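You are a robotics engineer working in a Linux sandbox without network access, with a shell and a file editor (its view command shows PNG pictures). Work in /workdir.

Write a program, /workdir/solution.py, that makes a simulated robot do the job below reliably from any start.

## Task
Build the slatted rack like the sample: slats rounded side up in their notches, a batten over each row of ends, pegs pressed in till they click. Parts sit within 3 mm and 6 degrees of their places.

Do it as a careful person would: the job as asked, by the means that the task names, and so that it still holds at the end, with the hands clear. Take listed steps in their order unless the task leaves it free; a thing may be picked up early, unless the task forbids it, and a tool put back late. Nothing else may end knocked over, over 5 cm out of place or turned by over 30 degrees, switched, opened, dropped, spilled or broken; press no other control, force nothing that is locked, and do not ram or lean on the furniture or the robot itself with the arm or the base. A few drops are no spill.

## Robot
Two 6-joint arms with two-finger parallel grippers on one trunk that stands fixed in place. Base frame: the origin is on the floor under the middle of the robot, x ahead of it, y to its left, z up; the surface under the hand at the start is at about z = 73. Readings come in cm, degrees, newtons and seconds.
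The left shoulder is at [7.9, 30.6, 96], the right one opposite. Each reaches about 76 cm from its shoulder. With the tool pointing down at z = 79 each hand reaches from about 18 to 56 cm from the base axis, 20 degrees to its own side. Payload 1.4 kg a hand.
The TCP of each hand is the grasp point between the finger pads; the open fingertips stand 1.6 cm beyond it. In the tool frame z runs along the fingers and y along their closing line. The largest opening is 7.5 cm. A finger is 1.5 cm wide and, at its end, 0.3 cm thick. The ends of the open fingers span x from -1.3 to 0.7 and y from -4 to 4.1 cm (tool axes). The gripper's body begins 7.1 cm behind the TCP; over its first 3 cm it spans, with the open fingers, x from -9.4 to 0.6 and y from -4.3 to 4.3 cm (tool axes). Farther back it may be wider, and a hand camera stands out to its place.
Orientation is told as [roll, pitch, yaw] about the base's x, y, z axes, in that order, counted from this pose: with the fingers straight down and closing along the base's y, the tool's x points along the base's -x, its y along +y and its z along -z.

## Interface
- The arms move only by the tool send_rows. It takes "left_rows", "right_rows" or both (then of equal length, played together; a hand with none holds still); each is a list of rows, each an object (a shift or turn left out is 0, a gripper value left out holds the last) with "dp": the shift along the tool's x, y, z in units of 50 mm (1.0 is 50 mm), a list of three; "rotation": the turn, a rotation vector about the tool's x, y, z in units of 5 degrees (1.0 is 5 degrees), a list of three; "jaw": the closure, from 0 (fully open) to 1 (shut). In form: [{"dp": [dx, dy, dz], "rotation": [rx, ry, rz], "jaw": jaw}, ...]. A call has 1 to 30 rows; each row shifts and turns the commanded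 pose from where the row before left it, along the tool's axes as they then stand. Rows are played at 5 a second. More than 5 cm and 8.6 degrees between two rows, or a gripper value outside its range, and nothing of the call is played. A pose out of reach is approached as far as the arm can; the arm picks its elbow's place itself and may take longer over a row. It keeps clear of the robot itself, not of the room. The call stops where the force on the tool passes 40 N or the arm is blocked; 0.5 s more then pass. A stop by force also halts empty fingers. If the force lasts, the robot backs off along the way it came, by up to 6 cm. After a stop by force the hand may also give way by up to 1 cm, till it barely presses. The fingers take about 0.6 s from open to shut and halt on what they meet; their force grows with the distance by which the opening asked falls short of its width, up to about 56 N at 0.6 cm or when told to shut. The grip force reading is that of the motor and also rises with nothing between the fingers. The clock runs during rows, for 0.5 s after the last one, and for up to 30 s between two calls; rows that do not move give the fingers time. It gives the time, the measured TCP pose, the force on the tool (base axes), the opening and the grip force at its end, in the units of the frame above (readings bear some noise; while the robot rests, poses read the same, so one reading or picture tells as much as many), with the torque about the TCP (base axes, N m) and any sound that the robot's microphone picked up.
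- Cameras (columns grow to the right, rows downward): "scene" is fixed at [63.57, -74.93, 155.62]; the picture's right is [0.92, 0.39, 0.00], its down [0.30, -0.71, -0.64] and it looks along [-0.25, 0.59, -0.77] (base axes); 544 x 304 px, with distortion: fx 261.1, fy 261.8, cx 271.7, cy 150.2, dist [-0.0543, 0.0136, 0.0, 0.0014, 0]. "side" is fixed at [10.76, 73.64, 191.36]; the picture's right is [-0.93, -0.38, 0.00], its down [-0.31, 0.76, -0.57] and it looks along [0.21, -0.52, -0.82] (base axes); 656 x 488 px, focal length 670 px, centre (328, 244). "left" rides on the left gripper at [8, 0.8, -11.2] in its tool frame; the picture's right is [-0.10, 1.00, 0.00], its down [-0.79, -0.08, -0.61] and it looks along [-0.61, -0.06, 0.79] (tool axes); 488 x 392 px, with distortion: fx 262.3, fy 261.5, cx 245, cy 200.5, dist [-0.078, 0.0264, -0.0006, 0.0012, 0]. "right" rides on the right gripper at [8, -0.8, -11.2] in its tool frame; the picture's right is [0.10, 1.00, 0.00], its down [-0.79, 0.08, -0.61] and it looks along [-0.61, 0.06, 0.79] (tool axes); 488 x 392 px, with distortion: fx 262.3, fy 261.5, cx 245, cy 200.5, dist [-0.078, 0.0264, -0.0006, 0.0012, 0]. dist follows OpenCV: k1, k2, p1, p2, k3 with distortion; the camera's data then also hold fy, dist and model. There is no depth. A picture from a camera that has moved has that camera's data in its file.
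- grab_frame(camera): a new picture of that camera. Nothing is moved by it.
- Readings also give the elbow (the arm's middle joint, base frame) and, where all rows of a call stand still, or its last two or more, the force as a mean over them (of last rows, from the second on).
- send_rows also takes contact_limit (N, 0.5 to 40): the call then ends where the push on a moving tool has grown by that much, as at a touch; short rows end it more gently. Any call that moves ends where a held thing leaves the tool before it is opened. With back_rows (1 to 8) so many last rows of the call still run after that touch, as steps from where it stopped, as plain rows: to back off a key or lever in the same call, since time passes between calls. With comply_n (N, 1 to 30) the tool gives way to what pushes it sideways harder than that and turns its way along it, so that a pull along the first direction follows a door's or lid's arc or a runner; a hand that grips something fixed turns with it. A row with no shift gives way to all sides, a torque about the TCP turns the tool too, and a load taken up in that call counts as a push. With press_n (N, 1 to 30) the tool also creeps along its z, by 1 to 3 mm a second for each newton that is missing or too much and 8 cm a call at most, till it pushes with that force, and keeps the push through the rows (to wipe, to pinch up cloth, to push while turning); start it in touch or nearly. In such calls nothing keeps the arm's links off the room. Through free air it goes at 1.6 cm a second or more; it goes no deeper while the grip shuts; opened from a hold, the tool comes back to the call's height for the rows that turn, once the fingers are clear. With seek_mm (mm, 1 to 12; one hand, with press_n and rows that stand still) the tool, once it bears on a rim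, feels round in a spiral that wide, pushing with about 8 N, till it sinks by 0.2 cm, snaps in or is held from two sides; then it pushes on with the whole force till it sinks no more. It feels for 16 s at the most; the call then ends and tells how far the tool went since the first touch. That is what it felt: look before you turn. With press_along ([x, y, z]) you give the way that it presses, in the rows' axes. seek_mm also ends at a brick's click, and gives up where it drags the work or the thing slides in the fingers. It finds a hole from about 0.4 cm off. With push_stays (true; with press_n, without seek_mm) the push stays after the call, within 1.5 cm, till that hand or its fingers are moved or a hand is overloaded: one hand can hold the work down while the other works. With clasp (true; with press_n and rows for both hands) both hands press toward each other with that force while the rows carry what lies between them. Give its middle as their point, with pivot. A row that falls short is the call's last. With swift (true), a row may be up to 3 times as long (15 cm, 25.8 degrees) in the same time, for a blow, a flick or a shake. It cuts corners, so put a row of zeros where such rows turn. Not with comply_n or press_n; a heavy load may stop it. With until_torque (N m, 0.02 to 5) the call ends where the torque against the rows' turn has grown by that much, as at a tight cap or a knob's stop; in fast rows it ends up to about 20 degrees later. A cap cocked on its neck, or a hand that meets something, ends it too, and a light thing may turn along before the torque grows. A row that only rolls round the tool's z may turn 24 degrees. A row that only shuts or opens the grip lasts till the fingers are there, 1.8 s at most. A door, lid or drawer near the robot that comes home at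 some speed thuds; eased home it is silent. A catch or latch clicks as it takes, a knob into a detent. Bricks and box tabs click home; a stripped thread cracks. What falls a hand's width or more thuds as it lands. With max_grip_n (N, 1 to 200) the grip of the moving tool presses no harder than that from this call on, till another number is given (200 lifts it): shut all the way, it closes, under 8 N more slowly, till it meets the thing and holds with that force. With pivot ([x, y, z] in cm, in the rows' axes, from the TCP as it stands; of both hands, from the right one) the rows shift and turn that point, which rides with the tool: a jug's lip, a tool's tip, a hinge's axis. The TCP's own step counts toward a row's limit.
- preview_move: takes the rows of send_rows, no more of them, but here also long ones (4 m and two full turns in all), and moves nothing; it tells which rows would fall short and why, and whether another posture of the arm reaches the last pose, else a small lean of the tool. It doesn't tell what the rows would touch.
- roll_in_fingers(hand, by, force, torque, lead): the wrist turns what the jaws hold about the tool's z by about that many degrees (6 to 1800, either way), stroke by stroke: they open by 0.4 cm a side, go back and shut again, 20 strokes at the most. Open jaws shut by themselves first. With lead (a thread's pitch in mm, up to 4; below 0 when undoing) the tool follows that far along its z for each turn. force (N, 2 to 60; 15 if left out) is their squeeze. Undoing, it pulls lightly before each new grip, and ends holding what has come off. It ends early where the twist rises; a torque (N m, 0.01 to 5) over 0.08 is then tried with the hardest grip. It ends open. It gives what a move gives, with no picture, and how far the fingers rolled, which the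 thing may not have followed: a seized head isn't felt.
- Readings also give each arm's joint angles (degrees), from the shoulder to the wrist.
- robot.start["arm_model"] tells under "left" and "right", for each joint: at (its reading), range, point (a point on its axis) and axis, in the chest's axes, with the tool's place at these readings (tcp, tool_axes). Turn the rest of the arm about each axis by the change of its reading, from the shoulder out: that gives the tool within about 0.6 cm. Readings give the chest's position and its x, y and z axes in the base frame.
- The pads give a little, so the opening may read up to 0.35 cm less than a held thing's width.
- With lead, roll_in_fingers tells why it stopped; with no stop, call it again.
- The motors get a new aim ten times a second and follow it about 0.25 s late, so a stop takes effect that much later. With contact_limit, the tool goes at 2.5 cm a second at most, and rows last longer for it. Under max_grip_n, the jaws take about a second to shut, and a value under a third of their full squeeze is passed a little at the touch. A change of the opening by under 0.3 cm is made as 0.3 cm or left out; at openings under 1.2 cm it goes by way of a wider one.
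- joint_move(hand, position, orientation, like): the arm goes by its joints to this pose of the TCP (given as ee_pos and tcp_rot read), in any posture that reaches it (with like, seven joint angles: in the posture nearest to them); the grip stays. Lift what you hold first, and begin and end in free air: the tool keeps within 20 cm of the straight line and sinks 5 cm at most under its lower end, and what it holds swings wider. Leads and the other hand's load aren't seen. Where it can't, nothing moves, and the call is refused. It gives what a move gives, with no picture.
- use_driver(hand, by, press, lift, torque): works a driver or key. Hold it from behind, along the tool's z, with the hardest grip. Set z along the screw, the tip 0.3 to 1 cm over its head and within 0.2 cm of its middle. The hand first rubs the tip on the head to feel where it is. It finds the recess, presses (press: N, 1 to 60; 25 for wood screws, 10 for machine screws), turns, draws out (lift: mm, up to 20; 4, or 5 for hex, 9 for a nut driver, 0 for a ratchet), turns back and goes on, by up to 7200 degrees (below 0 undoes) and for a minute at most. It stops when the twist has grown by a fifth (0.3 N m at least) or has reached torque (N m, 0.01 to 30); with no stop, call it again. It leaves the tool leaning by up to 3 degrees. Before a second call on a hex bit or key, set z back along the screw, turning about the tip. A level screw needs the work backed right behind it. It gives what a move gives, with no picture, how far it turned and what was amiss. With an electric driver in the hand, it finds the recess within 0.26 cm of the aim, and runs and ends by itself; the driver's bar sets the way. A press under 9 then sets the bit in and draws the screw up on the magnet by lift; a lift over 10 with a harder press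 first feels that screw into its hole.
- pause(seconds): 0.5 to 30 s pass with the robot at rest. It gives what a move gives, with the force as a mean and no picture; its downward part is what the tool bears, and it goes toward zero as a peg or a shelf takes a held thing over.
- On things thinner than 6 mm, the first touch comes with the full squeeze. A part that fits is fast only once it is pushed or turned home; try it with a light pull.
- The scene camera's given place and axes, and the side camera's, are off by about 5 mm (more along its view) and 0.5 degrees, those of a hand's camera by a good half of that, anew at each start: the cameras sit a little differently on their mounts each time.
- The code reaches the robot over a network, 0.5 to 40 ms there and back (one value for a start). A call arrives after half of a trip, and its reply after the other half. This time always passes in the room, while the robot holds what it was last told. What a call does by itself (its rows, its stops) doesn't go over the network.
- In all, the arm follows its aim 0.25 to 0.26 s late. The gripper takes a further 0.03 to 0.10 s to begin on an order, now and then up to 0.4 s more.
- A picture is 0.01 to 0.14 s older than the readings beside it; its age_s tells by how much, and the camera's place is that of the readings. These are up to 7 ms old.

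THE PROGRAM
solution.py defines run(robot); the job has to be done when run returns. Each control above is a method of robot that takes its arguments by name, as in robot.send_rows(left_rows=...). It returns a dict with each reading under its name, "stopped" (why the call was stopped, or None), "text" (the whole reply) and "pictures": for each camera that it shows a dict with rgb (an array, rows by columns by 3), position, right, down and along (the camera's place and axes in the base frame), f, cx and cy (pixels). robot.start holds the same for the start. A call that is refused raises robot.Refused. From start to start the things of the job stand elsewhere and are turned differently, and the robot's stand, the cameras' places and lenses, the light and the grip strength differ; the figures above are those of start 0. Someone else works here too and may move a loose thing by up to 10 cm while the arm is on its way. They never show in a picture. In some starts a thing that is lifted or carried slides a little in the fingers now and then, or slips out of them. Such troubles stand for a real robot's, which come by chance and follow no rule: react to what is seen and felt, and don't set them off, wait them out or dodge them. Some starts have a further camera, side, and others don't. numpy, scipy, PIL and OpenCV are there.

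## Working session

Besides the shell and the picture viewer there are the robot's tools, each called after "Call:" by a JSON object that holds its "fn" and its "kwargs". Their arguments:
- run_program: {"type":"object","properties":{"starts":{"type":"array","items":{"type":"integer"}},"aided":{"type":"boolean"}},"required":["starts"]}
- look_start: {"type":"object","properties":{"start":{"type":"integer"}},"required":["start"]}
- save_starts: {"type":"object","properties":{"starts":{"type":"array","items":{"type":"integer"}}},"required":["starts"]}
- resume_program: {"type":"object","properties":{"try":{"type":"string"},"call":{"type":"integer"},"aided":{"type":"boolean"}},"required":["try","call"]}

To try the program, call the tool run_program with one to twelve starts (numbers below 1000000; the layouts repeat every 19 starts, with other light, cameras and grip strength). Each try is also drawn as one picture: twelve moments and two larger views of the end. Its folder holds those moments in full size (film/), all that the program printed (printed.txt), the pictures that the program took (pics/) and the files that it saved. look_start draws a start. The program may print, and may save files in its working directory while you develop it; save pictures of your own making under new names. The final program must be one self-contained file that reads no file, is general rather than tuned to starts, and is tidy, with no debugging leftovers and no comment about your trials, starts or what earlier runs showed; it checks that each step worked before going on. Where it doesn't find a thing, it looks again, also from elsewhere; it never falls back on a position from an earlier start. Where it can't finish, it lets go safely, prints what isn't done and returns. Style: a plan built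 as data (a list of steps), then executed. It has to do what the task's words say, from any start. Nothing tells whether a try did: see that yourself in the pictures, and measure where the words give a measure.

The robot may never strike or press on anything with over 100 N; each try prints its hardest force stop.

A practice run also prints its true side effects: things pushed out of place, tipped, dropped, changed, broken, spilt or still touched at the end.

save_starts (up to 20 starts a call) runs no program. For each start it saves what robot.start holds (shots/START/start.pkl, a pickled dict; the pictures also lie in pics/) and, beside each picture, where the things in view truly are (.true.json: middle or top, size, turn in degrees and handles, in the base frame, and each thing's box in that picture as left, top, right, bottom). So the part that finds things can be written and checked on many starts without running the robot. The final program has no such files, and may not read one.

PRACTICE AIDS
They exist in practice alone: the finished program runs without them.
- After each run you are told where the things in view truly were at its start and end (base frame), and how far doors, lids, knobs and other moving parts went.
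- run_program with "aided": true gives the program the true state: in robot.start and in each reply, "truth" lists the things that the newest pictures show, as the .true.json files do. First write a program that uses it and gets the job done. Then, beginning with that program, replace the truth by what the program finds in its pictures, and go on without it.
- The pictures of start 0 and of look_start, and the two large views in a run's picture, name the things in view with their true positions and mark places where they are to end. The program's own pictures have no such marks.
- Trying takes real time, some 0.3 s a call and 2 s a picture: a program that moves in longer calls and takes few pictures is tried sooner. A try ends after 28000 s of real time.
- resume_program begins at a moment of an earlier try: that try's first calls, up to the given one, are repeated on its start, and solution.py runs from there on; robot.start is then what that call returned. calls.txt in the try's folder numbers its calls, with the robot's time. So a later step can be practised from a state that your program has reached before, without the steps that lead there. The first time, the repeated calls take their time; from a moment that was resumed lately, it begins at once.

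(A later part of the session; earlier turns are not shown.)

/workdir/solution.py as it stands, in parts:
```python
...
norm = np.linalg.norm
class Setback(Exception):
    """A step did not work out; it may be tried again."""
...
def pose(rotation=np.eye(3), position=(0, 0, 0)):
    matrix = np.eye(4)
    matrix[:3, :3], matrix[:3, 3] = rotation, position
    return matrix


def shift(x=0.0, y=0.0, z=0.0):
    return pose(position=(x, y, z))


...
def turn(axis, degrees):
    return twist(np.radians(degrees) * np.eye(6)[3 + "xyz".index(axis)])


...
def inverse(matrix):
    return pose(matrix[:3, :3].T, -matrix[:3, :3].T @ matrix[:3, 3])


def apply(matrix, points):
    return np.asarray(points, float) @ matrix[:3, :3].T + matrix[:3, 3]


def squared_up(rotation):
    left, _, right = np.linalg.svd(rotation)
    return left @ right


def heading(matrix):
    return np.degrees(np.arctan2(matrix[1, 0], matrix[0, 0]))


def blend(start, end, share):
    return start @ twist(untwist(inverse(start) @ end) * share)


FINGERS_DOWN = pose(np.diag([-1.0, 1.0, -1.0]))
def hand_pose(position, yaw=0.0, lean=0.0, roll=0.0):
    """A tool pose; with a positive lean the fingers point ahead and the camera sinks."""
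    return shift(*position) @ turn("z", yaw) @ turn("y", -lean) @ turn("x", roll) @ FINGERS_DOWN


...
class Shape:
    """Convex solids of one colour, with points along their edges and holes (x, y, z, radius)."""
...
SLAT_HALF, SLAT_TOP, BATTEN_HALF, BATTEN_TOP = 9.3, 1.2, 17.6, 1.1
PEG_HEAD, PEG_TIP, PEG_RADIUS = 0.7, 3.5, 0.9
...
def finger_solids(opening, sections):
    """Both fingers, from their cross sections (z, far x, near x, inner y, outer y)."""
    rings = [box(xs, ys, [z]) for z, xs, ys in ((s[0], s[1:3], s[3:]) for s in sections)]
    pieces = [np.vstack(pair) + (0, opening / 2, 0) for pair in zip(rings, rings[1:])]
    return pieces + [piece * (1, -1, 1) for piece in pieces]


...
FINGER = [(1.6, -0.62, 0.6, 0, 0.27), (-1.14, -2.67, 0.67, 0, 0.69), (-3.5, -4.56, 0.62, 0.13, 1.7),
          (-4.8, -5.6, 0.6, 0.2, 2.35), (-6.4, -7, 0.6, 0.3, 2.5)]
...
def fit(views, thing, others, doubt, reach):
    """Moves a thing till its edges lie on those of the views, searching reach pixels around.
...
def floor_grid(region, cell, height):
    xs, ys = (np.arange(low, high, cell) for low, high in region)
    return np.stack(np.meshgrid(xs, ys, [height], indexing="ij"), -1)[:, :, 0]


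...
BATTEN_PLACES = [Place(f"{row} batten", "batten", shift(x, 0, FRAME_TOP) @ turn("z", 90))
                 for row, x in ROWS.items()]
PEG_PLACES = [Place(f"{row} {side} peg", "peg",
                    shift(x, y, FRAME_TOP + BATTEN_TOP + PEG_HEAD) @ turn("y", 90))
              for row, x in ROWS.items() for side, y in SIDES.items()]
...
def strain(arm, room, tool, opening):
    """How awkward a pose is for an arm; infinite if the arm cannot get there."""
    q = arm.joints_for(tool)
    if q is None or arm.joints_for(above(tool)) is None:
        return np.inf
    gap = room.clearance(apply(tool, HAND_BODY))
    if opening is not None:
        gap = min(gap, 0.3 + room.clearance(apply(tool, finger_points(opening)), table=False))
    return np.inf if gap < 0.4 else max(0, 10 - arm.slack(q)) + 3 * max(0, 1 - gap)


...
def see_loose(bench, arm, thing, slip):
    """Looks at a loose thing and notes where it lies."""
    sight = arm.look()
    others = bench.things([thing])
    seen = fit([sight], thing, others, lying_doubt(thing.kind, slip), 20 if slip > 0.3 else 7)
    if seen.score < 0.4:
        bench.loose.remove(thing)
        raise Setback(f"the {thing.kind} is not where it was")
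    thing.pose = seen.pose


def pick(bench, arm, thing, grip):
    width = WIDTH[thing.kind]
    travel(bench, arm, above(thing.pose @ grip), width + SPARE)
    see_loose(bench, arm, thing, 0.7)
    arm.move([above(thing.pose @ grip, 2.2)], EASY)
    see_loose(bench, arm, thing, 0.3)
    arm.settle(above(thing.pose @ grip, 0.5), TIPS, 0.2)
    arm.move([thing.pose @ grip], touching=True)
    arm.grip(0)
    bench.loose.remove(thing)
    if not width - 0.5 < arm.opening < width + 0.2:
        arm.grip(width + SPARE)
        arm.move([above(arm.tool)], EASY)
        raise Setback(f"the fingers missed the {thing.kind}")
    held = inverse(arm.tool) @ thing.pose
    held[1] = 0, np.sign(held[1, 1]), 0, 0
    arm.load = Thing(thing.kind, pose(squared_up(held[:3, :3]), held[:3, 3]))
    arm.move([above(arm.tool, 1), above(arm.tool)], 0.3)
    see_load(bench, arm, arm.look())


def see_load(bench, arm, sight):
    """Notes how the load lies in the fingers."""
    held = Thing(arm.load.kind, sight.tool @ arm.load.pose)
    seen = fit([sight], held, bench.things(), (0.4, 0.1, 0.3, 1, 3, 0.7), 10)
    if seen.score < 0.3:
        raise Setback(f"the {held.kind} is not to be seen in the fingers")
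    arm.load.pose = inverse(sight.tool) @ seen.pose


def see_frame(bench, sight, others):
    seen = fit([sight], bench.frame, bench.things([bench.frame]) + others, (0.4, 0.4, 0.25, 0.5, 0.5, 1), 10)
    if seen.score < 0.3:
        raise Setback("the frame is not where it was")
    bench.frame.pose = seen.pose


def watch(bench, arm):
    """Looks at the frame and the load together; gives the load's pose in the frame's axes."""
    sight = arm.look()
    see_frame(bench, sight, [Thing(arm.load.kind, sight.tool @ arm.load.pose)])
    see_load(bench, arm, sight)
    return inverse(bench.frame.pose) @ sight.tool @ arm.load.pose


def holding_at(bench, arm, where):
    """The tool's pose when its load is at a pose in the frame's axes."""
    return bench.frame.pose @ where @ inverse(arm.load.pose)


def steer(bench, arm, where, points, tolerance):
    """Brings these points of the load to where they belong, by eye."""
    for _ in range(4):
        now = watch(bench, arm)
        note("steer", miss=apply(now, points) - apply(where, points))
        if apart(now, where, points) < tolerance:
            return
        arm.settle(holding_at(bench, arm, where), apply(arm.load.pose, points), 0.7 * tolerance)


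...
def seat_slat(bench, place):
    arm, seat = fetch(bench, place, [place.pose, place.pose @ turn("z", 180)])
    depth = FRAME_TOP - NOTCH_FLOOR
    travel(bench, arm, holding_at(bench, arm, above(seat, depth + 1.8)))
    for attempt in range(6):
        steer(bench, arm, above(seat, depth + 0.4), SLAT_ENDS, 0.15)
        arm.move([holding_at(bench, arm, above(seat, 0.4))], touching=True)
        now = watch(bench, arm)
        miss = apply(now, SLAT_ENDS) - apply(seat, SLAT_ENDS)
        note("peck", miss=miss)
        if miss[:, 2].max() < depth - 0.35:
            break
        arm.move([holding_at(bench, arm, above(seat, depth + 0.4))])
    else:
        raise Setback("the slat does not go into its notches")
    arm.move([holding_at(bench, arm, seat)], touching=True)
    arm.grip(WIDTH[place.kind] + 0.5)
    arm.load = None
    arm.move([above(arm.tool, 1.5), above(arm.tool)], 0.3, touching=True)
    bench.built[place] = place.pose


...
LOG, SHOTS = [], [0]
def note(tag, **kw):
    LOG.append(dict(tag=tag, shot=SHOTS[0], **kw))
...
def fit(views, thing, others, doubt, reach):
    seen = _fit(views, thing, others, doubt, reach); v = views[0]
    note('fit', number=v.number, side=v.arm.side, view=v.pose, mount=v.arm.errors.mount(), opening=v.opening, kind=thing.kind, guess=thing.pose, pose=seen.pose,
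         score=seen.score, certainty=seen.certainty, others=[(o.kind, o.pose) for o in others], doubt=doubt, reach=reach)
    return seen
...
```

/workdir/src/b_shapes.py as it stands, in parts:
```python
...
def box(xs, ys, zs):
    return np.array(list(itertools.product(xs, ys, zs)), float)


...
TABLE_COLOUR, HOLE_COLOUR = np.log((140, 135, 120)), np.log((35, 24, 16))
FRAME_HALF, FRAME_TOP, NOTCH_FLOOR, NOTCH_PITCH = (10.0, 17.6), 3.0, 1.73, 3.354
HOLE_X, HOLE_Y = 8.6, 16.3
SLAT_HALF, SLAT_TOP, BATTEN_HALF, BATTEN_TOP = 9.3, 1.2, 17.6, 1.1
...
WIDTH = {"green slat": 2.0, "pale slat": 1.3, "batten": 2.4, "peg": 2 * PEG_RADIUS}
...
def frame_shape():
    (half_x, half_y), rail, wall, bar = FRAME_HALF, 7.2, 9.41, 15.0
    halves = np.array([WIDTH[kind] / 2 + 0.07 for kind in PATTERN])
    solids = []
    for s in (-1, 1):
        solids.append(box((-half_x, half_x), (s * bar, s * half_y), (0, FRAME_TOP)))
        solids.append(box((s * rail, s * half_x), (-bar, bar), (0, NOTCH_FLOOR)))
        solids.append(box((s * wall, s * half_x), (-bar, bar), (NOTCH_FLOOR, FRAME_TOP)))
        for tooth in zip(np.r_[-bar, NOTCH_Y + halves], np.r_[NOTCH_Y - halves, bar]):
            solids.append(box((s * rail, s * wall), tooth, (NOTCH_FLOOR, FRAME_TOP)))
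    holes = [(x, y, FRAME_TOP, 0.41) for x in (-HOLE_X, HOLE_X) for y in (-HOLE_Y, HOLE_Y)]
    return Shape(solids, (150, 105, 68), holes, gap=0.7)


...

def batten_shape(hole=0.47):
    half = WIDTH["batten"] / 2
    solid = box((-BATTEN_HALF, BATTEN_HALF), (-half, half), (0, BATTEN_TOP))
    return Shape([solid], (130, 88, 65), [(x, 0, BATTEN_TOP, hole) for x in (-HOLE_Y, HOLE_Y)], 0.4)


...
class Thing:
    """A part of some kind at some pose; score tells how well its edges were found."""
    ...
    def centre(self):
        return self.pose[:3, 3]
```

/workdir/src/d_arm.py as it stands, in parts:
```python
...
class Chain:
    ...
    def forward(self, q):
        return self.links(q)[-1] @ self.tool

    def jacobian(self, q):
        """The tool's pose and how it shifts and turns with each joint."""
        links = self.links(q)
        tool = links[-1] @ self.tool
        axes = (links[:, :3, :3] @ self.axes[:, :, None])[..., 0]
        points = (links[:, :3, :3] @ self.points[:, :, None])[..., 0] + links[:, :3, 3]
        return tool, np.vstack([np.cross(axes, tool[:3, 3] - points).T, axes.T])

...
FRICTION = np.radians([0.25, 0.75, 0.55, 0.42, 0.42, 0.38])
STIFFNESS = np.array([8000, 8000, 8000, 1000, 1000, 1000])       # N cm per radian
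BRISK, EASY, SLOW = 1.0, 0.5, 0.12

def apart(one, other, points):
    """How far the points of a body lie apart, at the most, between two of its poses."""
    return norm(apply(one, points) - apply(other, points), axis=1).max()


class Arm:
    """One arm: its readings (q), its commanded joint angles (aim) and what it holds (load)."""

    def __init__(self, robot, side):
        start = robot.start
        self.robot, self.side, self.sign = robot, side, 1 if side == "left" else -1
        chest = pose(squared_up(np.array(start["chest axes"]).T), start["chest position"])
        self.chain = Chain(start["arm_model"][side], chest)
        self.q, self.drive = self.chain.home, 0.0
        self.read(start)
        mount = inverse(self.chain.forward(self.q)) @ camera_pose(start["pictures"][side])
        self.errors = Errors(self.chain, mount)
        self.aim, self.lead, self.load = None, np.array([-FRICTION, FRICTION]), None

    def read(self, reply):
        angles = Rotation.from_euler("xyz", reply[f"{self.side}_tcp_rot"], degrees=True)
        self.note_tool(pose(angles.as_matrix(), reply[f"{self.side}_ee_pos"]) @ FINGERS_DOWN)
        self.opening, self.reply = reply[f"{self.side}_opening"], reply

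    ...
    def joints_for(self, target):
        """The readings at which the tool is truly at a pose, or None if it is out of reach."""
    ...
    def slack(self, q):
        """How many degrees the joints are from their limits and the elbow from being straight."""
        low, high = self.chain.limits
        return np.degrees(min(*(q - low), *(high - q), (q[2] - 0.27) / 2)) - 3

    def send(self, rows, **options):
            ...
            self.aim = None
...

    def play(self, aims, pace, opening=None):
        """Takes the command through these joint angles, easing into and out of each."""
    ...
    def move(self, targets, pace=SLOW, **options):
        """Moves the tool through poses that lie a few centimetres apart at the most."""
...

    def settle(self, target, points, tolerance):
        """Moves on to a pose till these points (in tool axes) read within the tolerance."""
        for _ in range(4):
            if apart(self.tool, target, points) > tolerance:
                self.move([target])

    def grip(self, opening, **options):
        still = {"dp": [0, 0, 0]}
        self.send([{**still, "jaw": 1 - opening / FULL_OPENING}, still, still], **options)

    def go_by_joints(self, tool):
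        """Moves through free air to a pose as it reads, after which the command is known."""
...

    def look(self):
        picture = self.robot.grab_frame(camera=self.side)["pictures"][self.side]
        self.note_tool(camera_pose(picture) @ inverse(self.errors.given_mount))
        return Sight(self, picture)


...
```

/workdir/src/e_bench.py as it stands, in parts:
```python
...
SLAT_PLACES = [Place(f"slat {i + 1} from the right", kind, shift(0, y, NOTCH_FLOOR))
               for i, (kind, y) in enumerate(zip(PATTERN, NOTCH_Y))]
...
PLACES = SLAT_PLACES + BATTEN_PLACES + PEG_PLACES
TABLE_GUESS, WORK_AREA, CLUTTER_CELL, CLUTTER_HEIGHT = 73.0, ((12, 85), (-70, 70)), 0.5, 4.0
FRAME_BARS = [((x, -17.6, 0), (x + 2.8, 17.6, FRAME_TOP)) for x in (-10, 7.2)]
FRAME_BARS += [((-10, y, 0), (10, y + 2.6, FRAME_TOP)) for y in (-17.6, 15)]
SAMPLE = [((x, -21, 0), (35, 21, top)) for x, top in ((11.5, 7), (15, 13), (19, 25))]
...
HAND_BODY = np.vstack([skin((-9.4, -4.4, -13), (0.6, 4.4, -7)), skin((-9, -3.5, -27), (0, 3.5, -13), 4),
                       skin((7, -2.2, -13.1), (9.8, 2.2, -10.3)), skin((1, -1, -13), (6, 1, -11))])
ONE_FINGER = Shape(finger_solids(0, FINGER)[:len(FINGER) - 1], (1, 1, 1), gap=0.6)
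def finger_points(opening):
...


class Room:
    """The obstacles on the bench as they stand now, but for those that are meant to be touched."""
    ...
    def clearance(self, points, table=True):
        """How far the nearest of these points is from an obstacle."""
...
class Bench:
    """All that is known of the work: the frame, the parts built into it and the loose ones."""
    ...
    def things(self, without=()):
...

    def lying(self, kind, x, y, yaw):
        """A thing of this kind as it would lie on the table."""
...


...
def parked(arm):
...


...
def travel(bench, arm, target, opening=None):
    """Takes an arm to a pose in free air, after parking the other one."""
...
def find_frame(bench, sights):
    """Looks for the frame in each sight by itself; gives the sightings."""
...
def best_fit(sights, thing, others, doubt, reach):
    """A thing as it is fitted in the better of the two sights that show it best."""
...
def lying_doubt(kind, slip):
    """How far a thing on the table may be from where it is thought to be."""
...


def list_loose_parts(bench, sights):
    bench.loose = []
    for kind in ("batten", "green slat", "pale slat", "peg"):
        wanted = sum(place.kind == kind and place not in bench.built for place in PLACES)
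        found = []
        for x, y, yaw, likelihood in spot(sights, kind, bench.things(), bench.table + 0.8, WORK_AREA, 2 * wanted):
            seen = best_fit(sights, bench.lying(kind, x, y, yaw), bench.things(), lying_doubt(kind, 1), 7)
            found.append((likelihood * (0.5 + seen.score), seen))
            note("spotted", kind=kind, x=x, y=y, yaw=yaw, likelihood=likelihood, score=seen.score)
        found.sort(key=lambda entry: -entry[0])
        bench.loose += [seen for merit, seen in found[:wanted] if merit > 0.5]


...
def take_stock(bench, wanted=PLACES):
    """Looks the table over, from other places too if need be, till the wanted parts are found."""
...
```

```bash
cd /workdir && python - <<'EOF'
s=open('src/b_shapes.py').read()
s=s.replace("(10.0, 17.6), 3.0, 1.73, 3.354","(10.0, 17.6), 3.0, 1.75, 3.359").replace("HOLE_X, HOLE_Y = 8.6, 16.3","HOLE_X, HOLE_Y = 8.6, 16.32")
s=s.replace("FRAME_HALF, 7.2, 9.41, 15.0","FRAME_HALF, 7.2, 9.425, 15.05")
s=s.replace("""            solids.append(box((s * rail, s * wall), tooth, (NOTCH_FLOOR, FRAME_TOP)))
    holes = [(x, y, FRAME_TOP, 0.41)""","""            crown = tooth + np.array([0.12, -0.12]) * (np.abs(tooth) < bar)
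            solids.append(np.vstack([box((s * rail, s * wall), tooth, (NOTCH_FLOOR, FRAME_TOP - 0.18)),
                                     box((s * rail, s * wall), crown, [FRAME_TOP])]))
    holes = [(x, y, FRAME_TOP, 0.45)""").replace("def batten_shape(hole=0.47)","def batten_shape(hole=0.48)")
open('src/b_shapes.py','w').write(s)

s=open('src/d_arm.py').read()
old=s[s.index('def apart('):s.index('class Arm:')]
s=s.replace(old,'''def within(tolerance, one, other, points):
    """Whether the points of a body agree between two poses, to a tolerance for each axis."""
    return norm((apply(one, points) - apply(other, points)) / tolerance, axis=1).max() < 1


''')
s=s.replace("            if apart(self.tool, target, points) > tolerance:","            if not within(tolerance, self.tool, target, points):")
s=s.replace('''    def grip(self, opening, **options):''','''    def push(self, q, force):
        """Commands the joints beyond q by what it takes to push with a force."""
        torques = self.chain.jacobian(q)[1][:3].T @ force
        lead = self.lead.mean(0) + np.tanh(torques / STIFFNESS / FRICTION) * FRICTION
        self.play([q + lead + torques / STIFFNESS], 0.2)

    def grip(self, opening, **options):''')
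s=s.replace('''    def look(self):''','''    def back_off(self):
        """After a stop: rises into free air and takes up the command anew."""
        self.send([{"dp": list(self.tool[2, :3] * 0.2)}] * 4)
        self.go_by_joints(self.chain.forward(self.q))

    def look(self):''')
open('src/d_arm.py','w').write(s)

s=open('src/e_bench.py').read()
s=s.replace("for y in (-17.6, 15)]","for y in (-17.6, 15.05)]").replace("(10, y + 2.6, FRAME_TOP)","(10, y + 2.55, FRAME_TOP)")
s=s.replace('''def list_loose_parts(bench, sights):''','''def list_built_parts(bench, sights):
    """Fits the frame anew, and each part that is in or near its place."""
    frame = best_fit(sights, bench.frame, bench.things([bench.frame, *bench.loose]), (1, 1, 0.1, 0.3, 0.3, 3), 7)
    if frame.score < 0.45:
        find_frame(bench, sights)
        frame = bench.frame
    bench.frame = bench.lying("frame", *frame.centre[:2], heading(frame.pose))
    for place in PLACES:
        guess = Thing(place.kind, bench.frame.pose @ bench.built.pop(place, place.pose))
        seen = best_fit(sights, guess, bench.things(bench.loose), (0.2, 0.2, 0.2, 1, 1, 1), 4)
        note("built", name=place.name, score=seen.score)
        if seen.score > 0.5:
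            bench.built[place] = inverse(bench.frame.pose) @ seen.pose


def list_loose_parts(bench, sights):''')
s=s.replace('''        list_loose_parts(bench, sights)
        chart''','''        list_built_parts(bench, sights)
        list_loose_parts(bench, sights)
        chart''').replace("if merit > 0.5]","if merit > 0.6]")
open('src/e_bench.py','w').write(s)
EOF
cat > src/f_steps.py <<'EOF'
# ---------------------------------------------------------------- taking and putting down

HOVER, SPARE, TIPS = 4.5, 1.3, np.array([(0, 0, 1.6), (3, 0, 1.6), (0, 3, 1.6)])


class Grip:
    """A way to take a thing off the table: how far along it, from which end and how leant."""

    def __init__(self, along, flip, lean, height, cost):
        self.along, self.flip, self.lean, self.height, self.cost = along, flip, lean, height, cost

    def tool(self, thing):
        tool = hand_pose((0, 0, 0), heading(thing.pose) + self.flip, self.lean)
        lowest = apply(tool, ONE_FINGER.corners)[:, 2].min()
        pad = apply(thing.pose @ turn("z", self.flip), (self.along, 0, 0))
        tool[:3, 3] = pad - apply(tool, (-0.2, 0, 0.9))
        tool[2, 3] = apply(thing.pose, thing.shape.corners)[:, 2].min() + self.height - lowest
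        return tool


SLAT_GRIPS = [Grip(along, flip, lean, 0.1, abs(along + 4) + abs(lean - 22) / 5)
              for along in (-4, -5, -7.5) for flip in (0, 180) for lean in (12, 22, 32, 42, 50)]
GRIPS = {"green slat": SLAT_GRIPS, "pale slat": SLAT_GRIPS,
         "batten": [Grip(-10.5, flip, lean, 0.2, abs(lean - 20) / 10)
                    for flip in (0, 180) for lean in (10, 20, 30, 40)],
         "peg": [Grip(0, flip, lean, 0.1, abs(lean + 39) / 10 if flip else 4 + abs(lean) / 10)
                 for flip in (0, 180) for lean in (-39, -30, -10, 10, 30)]}


def above(where, height=HOVER):
    return shift(z=height) @ where


def cheapest(options):
    """The option with the least cost (its first entry), or None if none is possible."""
    return min((option for option in options if option[0] < np.inf), key=lambda o: o[0], default=None)


def strain(arm, room, tool, opening):
    """How awkward a pose is for an arm; infinite if the arm cannot get there."""
    q = arm.joints_for(tool)
    if q is None:
        return np.inf
    body = room.clearance(apply(tool, HAND_BODY))
    fingers = room.clearance(apply(tool, finger_points(opening)), table=False)
    if body < 0.4 or fingers < 0.1 or arm.joints_for(above(tool)) is None:
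        return np.inf
    return max(0, 10 - arm.slack(q)) + 2 * max(0, 1 - body) + 4 * max(0, 0.4 - fingers)


def takes(room, thing, ways):
    """Those of the ways (cost, arm, grip) in which a thing can be taken, with their whole cost."""
    for cost, arm, grip in ways:
        cost += strain(arm, room, grip.tool(thing), WIDTH[thing.kind] + SPARE)
        if cost < np.inf:
            yield cost, arm, grip


def see_loose(bench, arm, thing, slip):
    """Looks at a loose thing and notes where it lies."""
    seen = fit([arm.look()], thing, bench.things([thing]), lying_doubt(thing.kind, slip), 20 if slip > 0.3 else 7)
    if seen.score < 0.4:
        raise Setback(f"the {thing.kind} is not where it was")
    thing.pose = seen.pose


def pick(bench, arm, thing, grip):
    width = WIDTH[thing.kind]
    travel(bench, arm, above(grip.tool(thing)), width + SPARE)
    see_loose(bench, arm, thing, 0.7)
    arm.move([above(grip.tool(thing), 2.4)], EASY)
    see_loose(bench, arm, thing, 0.3)
    arm.settle(above(grip.tool(thing), 0.5), TIPS, 0.2)
    arm.move([grip.tool(thing)], touching=True)
    arm.grip(0)
    if not width - 0.5 < arm.opening < width + 0.2:
        arm.grip(width + SPARE)
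        raise Setback(f"the fingers missed the {thing.kind}")
    bench.loose.remove(thing)
    held = inverse(arm.tool) @ thing.pose
    held[1] = 0, np.sign(held[1, 1]), 0, 0
    arm.load = Thing(thing.kind, pose(squared_up(held[:3, :3]), held[:3, 3]))
    arm.move([above(arm.tool, 1), above(arm.tool)], 0.3)
    see_load(bench, arm, arm.look())


def see_load(bench, arm, sight):
    """Notes how the load lies in the fingers."""
    held = Thing(arm.load.kind, sight.tool @ arm.load.pose)
    seen = fit([sight], held, bench.things(), (0.3, 0.1, 0.3, 1, 8 if held.kind == "peg" else 3, 0.7), 10)
    if seen.score < 0.25:
        raise Setback(f"the {held.kind} is not to be seen in the fingers")
    arm.load.pose = inverse(sight.tool) @ seen.pose


def let_go(arm, spare=SPARE):
    """Opens the fingers and lifts them clear; gives the load as it then lies."""
    thing = Thing(arm.load.kind, arm.tool @ arm.load.pose)
    arm.load = None
    arm.grip(WIDTH[thing.kind] + spare)
    arm.move([above(arm.tool, 1.8), above(arm.tool)], 0.3, touching=True)
    return thing


def put_down(bench, arm, tool):
    travel(bench, arm, above(tool))
    see_load(bench, arm, arm.look())
    depth = bench.table - apply(tool @ arm.load.pose, arm.load.shape.corners)[:, 2].min()
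    arm.move([above(tool, max(depth, 0) + 0.5)], 0.3)
    arm.move([above(tool, max(depth - 0.1, 0))], touching=True)
    bench.loose.append(let_go(arm))


def free_spots(bench, room, kind, near):
    """A thing of this kind laid in turn at each free spot of the table, the nearest first."""
    spots = floor_grid(WORK_AREA, 4, 1).reshape(-1, 3)
    spots = spots[(spots @ bench.outline.T).max(1) < -3, :2]
    for (x, y), yaw in itertools.product(sorted(spots, key=lambda spot: norm(spot - near[:2])),
                                         range(0, 360 if kind == "peg" else 180, 30)):
        thing = bench.lying(kind, x, y, yaw)
        points = apply(thing.pose, thing.shape.points[::4])
        on_table = (np.c_[points[:, :2], np.ones(len(points))] @ bench.outline.T).max() < 0
        in_frame = (abs(apply(inverse(bench.frame.pose), thing.centre)[:2]) < FRAME_HALF).all()
        if on_table and not in_frame and room.clearance(points, table=False) > 2.5:
            yield thing


def lay_handier(bench, thing, wanted):
    """Lays a thing so that one of the wanted ways takes it, or else between the two arms."""
    room = Room(bench, [thing])
    ways = list(takes(room, thing, [(grip.cost, arm, grip) for grip in GRIPS[thing.kind] for arm in bench.arms]))
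    ways = sorted(ways, key=lambda way: way[0])[:6]
    front = apply(bench.frame.pose, (-FRAME_HALF[0] - 5, 0, 0))
    options = []
    for number, spot in enumerate(free_spots(bench, room, thing.kind, front)):
        then = cheapest(takes(room, spot, wanted))
        first = cheapest(takes(room, spot, ways)) if then or not options else None
        if first:
            options.append((first[0] + (then[0] if then else 100), *first[1:], spot))
        if len(options) > 6 or number > 500:
            break
    if not options:
        raise Setback(f"the {thing.kind} is out of reach")
    _, arm, grip, spot = cheapest(options)
    note("relay", side=arm.side, costs=[round(o[0], 1) for o in options], lean=grip.lean, flip=grip.flip, to=spot.centre, yaw=heading(spot.pose), number=number)
    pick(bench, arm, thing, grip)
    put_down(bench, arm, grip.tool(spot))


def best_seat(bench, arm, room, seats, load):
    """The seat (of the pairs of cost and pose) to which an arm best brings a load."""
    return cheapest((cost + strain(arm, room, bench.frame.pose @ seat @ inverse(load.pose), WIDTH[load.kind]), seat)
                    for cost, seat in seats)


def fetch(bench, kind, seats):
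    """Takes a part so that one of the seats is in reach, laying it handier first if need be."""
    for _ in range(4):
        options, wanted = [], {}
        parts = sorted((thing for thing in bench.loose if thing.kind == kind), key=lambda t: t.centre[1])
        for rank, thing in enumerate(parts):
            room, wanted[thing] = Room(bench, [thing]), []
            for grip, arm in itertools.product(GRIPS[kind], bench.arms):
                seat = best_seat(bench, arm, room, seats, Thing(kind, inverse(grip.tool(thing)) @ thing.pose))
                wanted[thing] += [(grip.cost + seat[0], arm, grip)] if seat else []
            way = cheapest(takes(room, thing, wanted[thing]))
            if way:
                note("fetch", side=way[1].side, cost=way[0], along=way[2].along, lean=way[2].lean)
                pick(bench, way[1], thing, way[2])
                seat = best_seat(bench, way[1], Room(bench), seats, way[1].load)
                if not seat:
                    raise Setback(f"the {kind} lies badly in the fingers")
                return way[1], seat[1]
        if not parts or not wanted[parts[-1]]:
            raise Setback(f"no {kind} can be brought to its place")
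        lay_handier(bench, parts[-1], sorted(wanted[parts[-1]], key=lambda way: way[0])[:4])
    raise Setback(f"no {kind} lies handy")


# ---------------------------------------------------------------- working by eye

def held_things(sight):
    load = sight.arm.load
    return [Thing(load.kind, sight.tool @ load.pose)] if load else []


def see_frame(bench, sight):
    others = bench.things([bench.frame]) + held_things(sight)
    seen = fit([sight], bench.frame, others, (0.4, 0.4, 0.25, 0.5, 0.5, 1), 10)
    if seen.score < 0.3:
        raise Setback("the frame is not where it was")
    bench.frame.pose = seen.pose


def see_built(bench, sight, place, doubt, reach=10):
    """Notes how a part lies on the frame."""
    guess = Thing(place.kind, bench.frame.pose @ bench.built[place])
    seen = fit([sight], guess, bench.things([place]) + held_things(sight), doubt, reach)
    if seen.score < 0.3:
        raise Setback(f"the {place.name} is not to be seen")
    bench.built[place] = inverse(bench.frame.pose) @ seen.pose


def watch(bench, arm):
    """Looks at the frame and the load together; gives the load's pose in the frame's axes."""
    sight = arm.look()
    see_frame(bench, sight)
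    see_load(bench, arm, sight)
    return inverse(bench.frame.pose) @ sight.tool @ arm.load.pose


def holding_at(bench, arm, where):
    """The tool's pose when its load is at a pose in the frame's axes."""
    return bench.frame.pose @ where @ inverse(arm.load.pose)


def steer(bench, arm, where, points, tolerance):
    """Brings these points of the load to where they belong, by eye."""
    for _ in range(3):
        now = watch(bench, arm)
        note("steer", miss=apply(now, points) - apply(where, points))
        if within(tolerance, now, where, points):
            return
        arm.settle(holding_at(bench, arm, where), apply(arm.load.pose, points), 0.8 * np.array(tolerance))


# ---------------------------------------------------------------- the slats

SLAT_ENDS, NOTCH_DEPTH = box((-SLAT_HALF, SLAT_HALF), [0], [0]), FRAME_TOP - NOTCH_FLOOR


def seat_slat(bench, place):
    """Dips the near end into its notch, draws it against the wall and lowers the far end."""
    arm, seat = fetch(bench, place.kind, [(0, above(place.pose, 0.4) @ turn("z", flip)) for flip in (0, 180)])

    def slat(ahead, near, far):
        slope = turn("y", np.degrees((near - far) / (2 * SLAT_HALF)))
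        return shift(ahead, 0, (near + far) / 2) @ place.pose @ slope @ pose(seat[:3, :3])

    start = slat(0.4, NOTCH_DEPTH + 0.4, NOTCH_DEPTH + 1.5)
    travel(bench, arm, holding_at(bench, arm, above(start, 1.5)))
    for _ in range(5):
        steer(bench, arm, start, SLAT_ENDS, (0.35, 0.15, 0.3))
        way = slat(0.4, 0.5, NOTCH_DEPTH + 0.4), slat(-0.5, 0.5, NOTCH_DEPTH + 0.4), slat(-0.5, 0.35, 0.2)
        arm.move([holding_at(bench, arm, where) for where in way], touching=True)
        miss = apply(watch(bench, arm), SLAT_ENDS) - apply(slat(0, 0, 0), SLAT_ENDS)
        note("peck", miss=miss)
        if miss[:, 2].max() < NOTCH_DEPTH - 0.4:
            break
        arm.move([holding_at(bench, arm, where) for where in (way[0], start)], touching=True)
    else:
        raise Setback("the slat does not go into its notches")
    arm.move([holding_at(bench, arm, slat(0, 0.1, 0.1))], touching=True)
    let_go(arm, 0.5)
    bench.built[place] = place.pose
    sight = arm.look()
    see_frame(bench, sight)
    see_built(bench, sight, place, (0.2, 0.2, 0.3, 3, 2, 1))
    note("seated", miss=apply(bench.built[place], SLAT_ENDS) - apply(place.pose, SLAT_ENDS))


EOF
cat > exp7.py <<'EOF'
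def main(robot):
    bench = Bench(robot)
    for arm in bench.arms: arm.go_by_joints(parked(arm))
    take_stock(bench)
    note('stock', table=bench.table, clutter=bench.clutter, things=[(t.kind, t.pose) for t in bench.things()], errors=[a.errors.values for a in bench.arms])
    print('loose', len(bench.loose), 'built', len(bench.built))
    for place in SLAT_PLACES:
        note('place', name=place.name)
        t0 = time.process_time(); seat_slat(bench, place)
        print(place.name, 'ok', SHOTS[0], round(time.process_time() - t0))
EOF
cat src/[a-x]_*.py exp7.py > solution.py && python -c "import solution"
```

```text
(no output)
```

Call:
{"fn": "run_program", "kwargs": {"starts": [0], "aided": true}}

```text
start 0: the program ran to its end; ended at 73 s after 40 calls; force stops 0; side effects: none; picture: runs/010_start0/film.png
truly, at the start (base frame, cm): notched rack frame middle [50.8, -6.6, 74.5], turned -88.0 degrees; wide green slat middle [51.6, 21.9, 73.6], turned -88.0 degrees; narrow pale slat middle [45.5, 35.6, 73.6], turned -96.0 degrees; narrow pale slat middle [33.8, 22.1, 73.6], turned -41.0 degrees; narrow pale slat middle [54.7, 30.7, 73.6], turned -87.0 degrees; wide green slat middle [60.2, -40.8, 73.6], turned 99.0 degrees; narrow pale slat middle [52.8, 15.2, 73.6], turned -84.0 degrees; narrow pale slat middle [47.3, -27.0, 73.6], turned -89.0 degrees; narrow pale slat middle [57.1, -31.0, 73.6], turned -92.0 degrees; wide green slat middle [46.0, -50.6, 73.6], turned 100.0 degrees; dark batten middle [31.0, -5.0, 73.5], turned -90.0 degrees; dark batten middle [35.4, -5.4, 73.5], turned -89.0 degrees; wooden peg middle [44.2, -43.2, 73.9], turned -57.0 degrees; wooden peg middle [26.2, -9.4, 73.9], turned 102.0 degrees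; wooden peg middle [25.9, -20.8, 73.7], turned 167.0 degrees; wooden peg middle [41.1, -35.1, 73.7], turned 52.0 degrees
truly, at the end (base frame, cm): notched rack frame middle [50.8, -6.6, 74.5], turned -88.0 degrees; wide green slat middle [51.6, 21.9, 73.6], turned -88.0 degrees; narrow pale slat middle [45.5, 35.6, 73.6], turned -96.0 degrees; narrow pale slat middle [33.8, 22.1, 73.6], turned -41.0 degrees; narrow pale slat middle [54.7, 30.7, 73.6], turned -87.0 degrees; wide green slat middle [60.2, -40.8, 73.6], turned 99.0 degrees; narrow pale slat middle [52.8, 15.2, 73.6], turned -84.0 degrees; narrow pale slat middle [47.3, -27.0, 73.6], turned -89.0 degrees; narrow pale slat middle [57.1, -31.0, 73.6], turned -92.0 degrees; wide green slat middle [51.3, -52.0, 73.6], turned 100.0 degrees; dark batten middle [31.0, -5.0, 73.5], turned -90.0 degrees; dark batten middle [35.4, -5.4, 73.5], turned -89.0 degrees; wooden peg middle [44.2, -43.2, 73.9], turned -57.0 degrees; wooden peg middle [26.2, -9.4, 73.9], turned 102.0 degrees; wooden peg middle [25.9, -20.8, 73.7], turned 167.0 degrees; wooden peg middle [41.1, -35.1, 73.7], turned 52.0 degrees
loose 15 built 0
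Traceback (most recent call last):
  File "solution.py", line 1269, in run
    try: main(robot)
         ~~~~^^^^^^^
  File "solution.py", line 1280, in main
    t0 = time.process_time(); seat_slat(bench, place)
                              ~~~~~~~~~^^^^^^^^^^^^^^
  File "solution.py", line 1214, in seat_slat
    arm, seat = fetch(bench, place.kind, [(0, above(place.pose, 0.4) @ turn("z", flip)) for flip in (0, 180)])
                ~~~~~^^^^^^^^^^^^^^^^^^^^^^^^^^^^^^^^^^^^^^^^^^^^^^^^^^^^^^^^^^^^^^^^^^^^^^^^^^^^^^^^^^^^^^^^^
  File "solution.py", line 1149, in fetch
    pick(bench, way[1], thing, way[2])
    ~~~~^^^^^^^^^^^^^^^^^^^^^^^^^^^^^^
  File "solution.py", line 1050, in pick
    see_loose(bench, arm, thing, 0.7)
    ~~~~~~~~~^^^^^^^^^^^^^^^^^^^^^^^^
  File "solution.py", line 1043, in see_loose
    raise Setback(f"the {thing.kind} is not where it was")
<run_path>.Setback: the green slat is not where it was
```

```bash
cd /workdir && python - <<'EOF'
s=open('src/f_steps.py').read()
old=s[s.index('def put_down('):s.index('def free_spots(')]
s=s.replace(old,'''def put_down(bench, arm, spot):
    tool = arm.hold.tool(spot)
    depth = bench.table - apply(tool @ arm.load.pose, arm.load.shape.corners)[:, 2].min()
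    travel(bench, arm, above(tool, HOVER + max(depth, 0)))
    arm.move([above(tool, max(depth, 0) + 0.6)], 0.3)
    arm.move([above(tool, max(depth - 0.1, 0))], touching=True)
    bench.loose.append(let_go(arm))


''')
s=s.replace("put_down(bench, arm, grip.tool(spot))","put_down(bench, arm, spot)")
s=s.replace("    arm.load = Thing(thing.kind, pose(squared_up(held[:3, :3]), held[:3, 3]))","    arm.load, arm.hold = Thing(thing.kind, pose(squared_up(held[:3, :3]), held[:3, 3])), grip")
s=s.replace('''lowers the far end."""
''','''lowers the far end."""
    if place in bench.built:
        return
''')
s+='''# ---------------------------------------------------------------- the battens

BATTEN_HOLES = box((-HOLE_Y, HOLE_Y), [0], [0])
FINGERTIP = Shape(finger_solids(0, FINGER[:2]), (1, 1, 1), gap=0.1)
PUSH_Y = 11.6                    # between the two outermost slats


def batten_holes(bench, place):
    """Where the right and the left hole of a batten are, in the frame's axes."""
    holes = apply(bench.built[place], BATTEN_HOLES)
    return holes[holes[:, 1].argsort()]


def see_batten(bench, arm, place, slip):
    sight = arm.look()
    see_frame(bench, sight)
    see_built(bench, sight, place, (slip, slip, 0.05, 0.3, 0.1, 3 * slip), 20 if slip > 0.3 else 10)
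    note("batten", miss=batten_holes(bench, place) - apply(place.pose, BATTEN_HOLES))


def touching_pose(point, way, yaw, lean):
    """The tool's pose when its shut fingertips, going this way, meet a point of a batten's side."""
    tool = hand_pose((0, 0, 0), yaw, lean)
    tips = apply(tool, FINGERTIP.corners[FINGERTIP.corners[:, 2] > 1])
    tip = tips[tips @ way > (tips @ way).max() - 0.2].mean(0)
    points = apply(tool, FINGERTIP.points) - tip
    overhang = (points[points[:, 2] < BATTEN_TOP / 2] @ way).max()
    return shift(*point - tip - overhang * way) @ tool


def next_push(bench, place):
    """The point, direction and length of the push that a batten needs most, in the frame's axes."""
    holes = batten_holes(bench, place) + (0, 0, BATTEN_TOP / 2)
    lack = apply(place.pose, BATTEN_HOLES) - holes
    along = (holes[1] - holes[0]) / (2 * HOLE_Y)
    end = abs(lack[:, 0]).argmax()
    if abs(lack[end, 0]) < min(0.5, abs(lack[0, 1])):
        way = along * np.sign(lack[0, 1])
        return holes.mean(0) - BATTEN_HALF * way, way, abs(lack[0, 1])
    way = np.array([along[1], -along[0], 0]) * np.sign(lack[end, 0])
    side = holes[end] - way * WIDTH["batten"] / 2
    point = side + along * (np.sign(side[1]) * PUSH_Y - side[1]) / along[1]
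    length = min(abs(lack[end, 0]), abs(lack[1 - end, 0]) + 2.5)
    return point, np.array([np.sign(way[0]), 0, 0]), length * (HOLE_Y + PUSH_Y) / (2 * HOLE_Y)


def push_batten(bench, place):
    room, (point, way, length) = Room(bench, [place]), next_push(bench, place)

    def stroke(yaw, lean):
        touch = touching_pose(point, way, yaw, lean)
        return [bench.frame.pose @ shift(*way * distance) @ touch for distance in (-0.7, length)]

    best = cheapest((sum(strain(arm, room, tool, 0) for tool in stroke(yaw, lean)) + abs(yaw) / 20 + lean / 20,
                     arm, yaw, lean)
                    for arm in bench.arms for yaw in (-30, -15, 0, 15, 30) for lean in (8, 20, 30, 40, 50))
    if not best:
        raise Setback(f"the {place.name} is out of reach")
    _, arm, yaw, lean = best
    note("push", side=arm.side, cost=best[0], yaw=yaw, lean=lean, point=point, way=way, length=length)
    travel(bench, arm, above(stroke(yaw, lean)[0], 2.5), 0)
    see_batten(bench, arm, place, 0.2)
    again = next_push(bench, place)
    if norm(again[0] - point) < 1:
        point, way, length = again
        start, end = stroke(yaw, lean)
        arm.settle(start, TIPS[:1], 0.15)
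        arm.move([blend(start, end, 1 - 0.05 / (length + 0.7))])
        before, after = batten_holes(bench, place), batten_holes(bench, place)
        shares = np.ones(2) if abs(way[1]) > 0.5 else (before[:, 1] * point[1] > 0) * 2 * HOLE_Y / (HOLE_Y + PUSH_Y)
        after += shares[:, None] * length * way
        bench.built[place] = shift(*after.mean(0)) @ turn("z", np.degrees(np.arctan2(*np.diff(after, axis=0)[0, 1::-1])))
        back = blend(end, start, 0.7 / (length + 0.7))
        arm.move([back, above(back, 2.5)], 0.3)
        see_batten(bench, arm, place, 0.5)


def lay_batten(bench, place):
    """Lays a batten across the frame as near to its place as the hand reaches, and pushes it home."""
    if place not in bench.built:
        shorts = np.arange(0, 13, 1.5) if place.pose[0, 3] > 0 else [0]
        arm, seat = fetch(bench, "batten", [(short / 2, shift(-short, 0, 0.1) @ place.pose @ turn("z", flip))
                                            for short in shorts for flip in (0, 180)])
        travel(bench, arm, holding_at(bench, arm, above(seat, 2.5)))
        steer(bench, arm, above(seat, 0.4), BATTEN_HOLES, (0.2, 0.2, 0.4))
        arm.move([holding_at(bench, arm, above(seat, -0.2))], touching=True)
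        let_go(arm)
        bench.built[place] = above(seat, -0.1)
        see_batten(bench, arm, place, 0.3)
    for pushes in range(24):
        tolerance = 0.3 if pushes < 14 else 0.45
        if abs(batten_holes(bench, place) - apply(place.pose, BATTEN_HOLES)).max() < tolerance:
            return
        push_batten(bench, place)
    raise Setback(f"the {place.name} does not come over its holes")


# ---------------------------------------------------------------- the pegs

PEG_POINT = np.array([(PEG_TIP, 0, 0)])
DECK = FRAME_TOP + BATTEN_TOP


def stand_peg(bench, place):
    """Leads a peg's tip into the batten's hole, draws that over the frame's hole and lowers it."""
    batten = min(BATTEN_PLACES, key=lambda other: abs(other.pose[0, 3] - place.pose[0, 3]))
    arm, seat = fetch(bench, "peg", [(0, above(place.pose, 0.9) @ turn("x", angle)) for angle in range(0, 360, 15)])
    note("seat", yaw=heading(holding_at(bench, arm, seat) @ FINGERS_DOWN), q=np.degrees(arm.joints_for(holding_at(bench, arm, seat))))

    def peg(hole, depth):
        return pose(seat[:3, :3], (*hole[:2], DECK + PEG_TIP - depth))

    def depth_seen():
        tip = apply(watch(bench, arm), PEG_POINT)[0]
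        note("tip", at=tip - (*socket[:2], DECK))
        return DECK - tip[2]

    socket = place.pose[:3, 3]
    travel(bench, arm, holding_at(bench, arm, peg(socket, -2.5)))
    for _ in range(6):
        see_batten(bench, arm, batten, 0.2)
        hole = batten_holes(bench, batten)[int(socket[1] > 0)]
        steer(bench, arm, peg(hole, -0.4), PEG_POINT, (0.15, 0.15, 0.25))
        arm.move([holding_at(bench, arm, peg(hole, 0.7))], touching=True)
        if depth_seen() > 0.3:
            arm.settle(holding_at(bench, arm, peg(socket, 0.7)), apply(arm.load.pose, PEG_POINT), (0.15, 0.15, 0.3))
            arm.move([holding_at(bench, arm, peg(socket, 2.2))], touching=True)
            if depth_seen() > BATTEN_TOP + 0.45:
                break
        arm.move([above(arm.tool, 1), holding_at(bench, arm, peg(hole, -1.2))], touching=True)
    else:
        raise Setback("the peg does not go into its hole")
    bench.built[place] = inverse(bench.frame.pose) @ let_go(arm).pose


def see_peg(bench, arm, place):
    """Looks at a peg in its hole; gives how far its head stands off the batten."""
    sight = arm.look()
    see_frame(bench, sight)
    see_built(bench, sight, place, (0.5, 0.15, 0.15, 1, 2, 2), 20)
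    note("peg", miss=bench.built[place][:3, 3] - place.pose[:3, 3])
    return bench.built[place][2, 3] - place.pose[2, 3]


def press_peg(bench, place):
    """Presses on a peg's head with shut fingers, harder and harder till it clicks."""
    room = Room(bench, [place])

    def pressing(yaw, lean):
        head = apply(bench.built[place], (-PEG_HEAD, 0, 0))
        return bench.frame.pose @ hand_pose(head, yaw, lean) @ shift(-0.45, 0, -1.6)

    best = cheapest((strain(arm, room, pressing(yaw, lean), 0) + abs(lean - 10) / 5 + abs(yaw) / 60, arm, yaw, lean)
                    for arm in bench.arms for yaw in range(-45, 46, 15) for lean in (10, 16, 22, 28, 35, 42))
    if not best:
        raise Setback(f"the {place.name} is out of reach")
    _, arm, yaw, lean = best
    note("press", side=arm.side, cost=best[0], yaw=yaw, lean=lean)
    travel(bench, arm, above(pressing(yaw, lean), 2.5), 0)
    see_peg(bench, arm, place)
    arm.settle(above(pressing(yaw, lean), 0.3), TIPS[:1], (0.15, 0.15, 0.25))
    arm.move([above(pressing(yaw, lean), -0.3)], touching=True)
    clicked, q = False, arm.q
    for force in range(4, 37, 4):
        arm.push(q, np.array([0, 0, -force]))
        note("pushed", force=force, at=apply(inverse(bench.frame.pose) @ arm.tool, (0.45, 0, 1.6)) - place.pose[:3, 3])
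        clicked = "click" in arm.reply["text"]
        if clicked:
            break
    arm.push(arm.q, np.zeros(3))
    arm.move([above(pressing(yaw, lean), 2.5)], 0.3, touching=True)
    see_peg(bench, arm, place)
    if not clicked:
        raise Setback(f"the {place.name} did not click")


def set_peg(bench, place):
    if place not in bench.built:
        stand_peg(bench, place)
    press_peg(bench, place)


'''
open('src/f_steps.py','w').write(s)
s=open('src/d_arm.py').read()
s=s.replace("        self.aim, self.lead, self.load = None, np.array([-FRICTION, FRICTION]), None\n","        self.aim, self.lead = None, np.array([-FRICTION, FRICTION])\n        self.load, self.hold = None, None\n")
open('src/d_arm.py','w').write(s)
EOF
cat > src/g_plan.py <<'EOF'
# ---------------------------------------------------------------- the plan

def clear_hands(bench):
    """Lays down whatever is held and parks both arms."""
    for arm in bench.arms:
        if arm.aim is None:
            arm.back_off()
        if arm.load and arm.opening < WIDTH[arm.load.kind] - 0.5:
            arm.load = None
        if arm.tool[2, 3] < bench.table + 9:
            arm.move([above(arm.tool, 3)], 0.3, touching=True)
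        if arm.load:
            room = Room(bench)
            spots = free_spots(bench, room, arm.load.kind, arm.tool[:3, 3])
            put_down(bench, arm, next(spot for spot in spots if any(takes(room, spot, [(0, arm, arm.hold)]))))
    for arm in bench.arms:
        travel(bench, arm, parked(arm))


PLAN = ([(seat_slat, place) for place in SLAT_PLACES] + [(lay_batten, place) for place in BATTEN_PLACES]
        + [(set_peg, place) for place in PEG_PLACES])


EOF
cat > exp7.py <<'EOF'
def main(robot):
    bench = Bench(robot)
    for arm in bench.arms:
        if arm.tool[2, 3] < 85: arm.back_off()
        arm.go_by_joints(parked(arm))
    take_stock(bench)
    note('stock', table=bench.table, clutter=bench.clutter, things=[(t.kind, t.pose) for t in bench.things()], errors=[a.errors.values for a in bench.arms])
    print('loose', len(bench.loose), 'built', len(bench.built))
    setbacks = 0
    for step, place in PLAN:
        note('place', name=place.name); t0 = time.process_time()
        while True:
            try:
                step(bench, place); break
            except Setback as e:
                setbacks += 1; print('SETBACK', SHOTS[0], e); note('setback', why=str(e))
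                if setbacks > 3: return
                clear_hands(bench); take_stock(bench)
        print(place.name, SHOTS[0], round(time.process_time() - t0), end='; ')
    clear_hands(bench)
EOF
cat src/[a-x]_*.py exp7.py > solution.py && python -c "import solution"
```

```text
(no output)
```

Call:
{"fn": "run_program", "kwargs": {"starts": [0], "aided": true}}

```text
start 0: the program ran to its end; ended at 510 s after 301 calls; force stops 0; side effects: sl slat7 is still touched; picture: runs/011_start0/film.png
truly, at the start (base frame, cm): notched rack frame middle [50.8, -6.6, 74.5], turned -88.0 degrees; wide green slat middle [51.6, 21.9, 73.6], turned -88.0 degrees; narrow pale slat middle [45.5, 35.6, 73.6], turned -96.0 degrees; narrow pale slat middle [33.8, 22.1, 73.6], turned -41.0 degrees; narrow pale slat middle [54.7, 30.7, 73.6], turned -87.0 degrees; wide green slat middle [60.2, -40.8, 73.6], turned 99.0 degrees; narrow pale slat middle [52.8, 15.2, 73.6], turned -84.0 degrees; narrow pale slat middle [47.3, -27.0, 73.6], turned -89.0 degrees; narrow pale slat middle [57.1, -31.0, 73.6], turned -92.0 degrees; wide green slat middle [46.0, -50.6, 73.6], turned 100.0 degrees; dark batten middle [31.0, -5.0, 73.5], turned -90.0 degrees; dark batten middle [35.4, -5.4, 73.5], turned -89.0 degrees; wooden peg middle [44.2, -43.2, 73.9], turned -57.0 degrees; wooden peg middle [26.2, -9.4, 73.9], turned 102.0 degrees; wooden peg middle [25.9, -20.8, 73.7], turned 167.0 degrees; wooden peg middle [41.1, -35.1, 73.7], turned 52.0 degrees
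truly, at the end (base frame, cm): notched rack frame middle [50.8, -6.7, 74.5], turned -88.0 degrees; wide green slat middle [51.6, 21.9, 73.6], turned -88.0 degrees; narrow pale slat middle [45.5, 35.6, 73.6], turned -96.0 degrees; narrow pale slat middle [33.8, 22.1, 73.6], turned -41.0 degrees; narrow pale slat middle [54.7, 30.7, 73.6], turned -87.0 degrees; wide green slat middle [60.2, -40.8, 73.6], turned 99.0 degrees; narrow pale slat middle [52.8, 15.2, 73.6], turned -84.0 degrees; narrow pale slat middle [47.3, -27.0, 73.6], turned -89.0 degrees; narrow pale slat middle [51.4, -16.7, 77.3], turned -88.0 degrees; wide green slat middle [51.3, -20.0, 75.4], turned 92.0 degrees; dark batten middle [31.0, -5.0, 73.5], turned -90.0 degrees; dark batten middle [35.4, -5.4, 73.5], turned -89.0 degrees; wooden peg middle [44.2, -43.2, 73.9], turned -57.0 degrees; wooden peg middle [26.2, -9.4, 73.9], turned 102.0 degrees; wooden peg middle [25.9, -20.8, 73.7], turned 167.0 degrees; wooden peg middle [41.1, -35.1, 73.7], turned 52.0 degrees
loose 15 built 0
slat 1 from the right 27 3; SETBACK 48 the slat does not go into its notches
SETBACK 73 the slat does not go into its notches
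SETBACK 99 the slat does not go into its notches
SETBACK 115 the pale slat is not to be seen in the fingers
```

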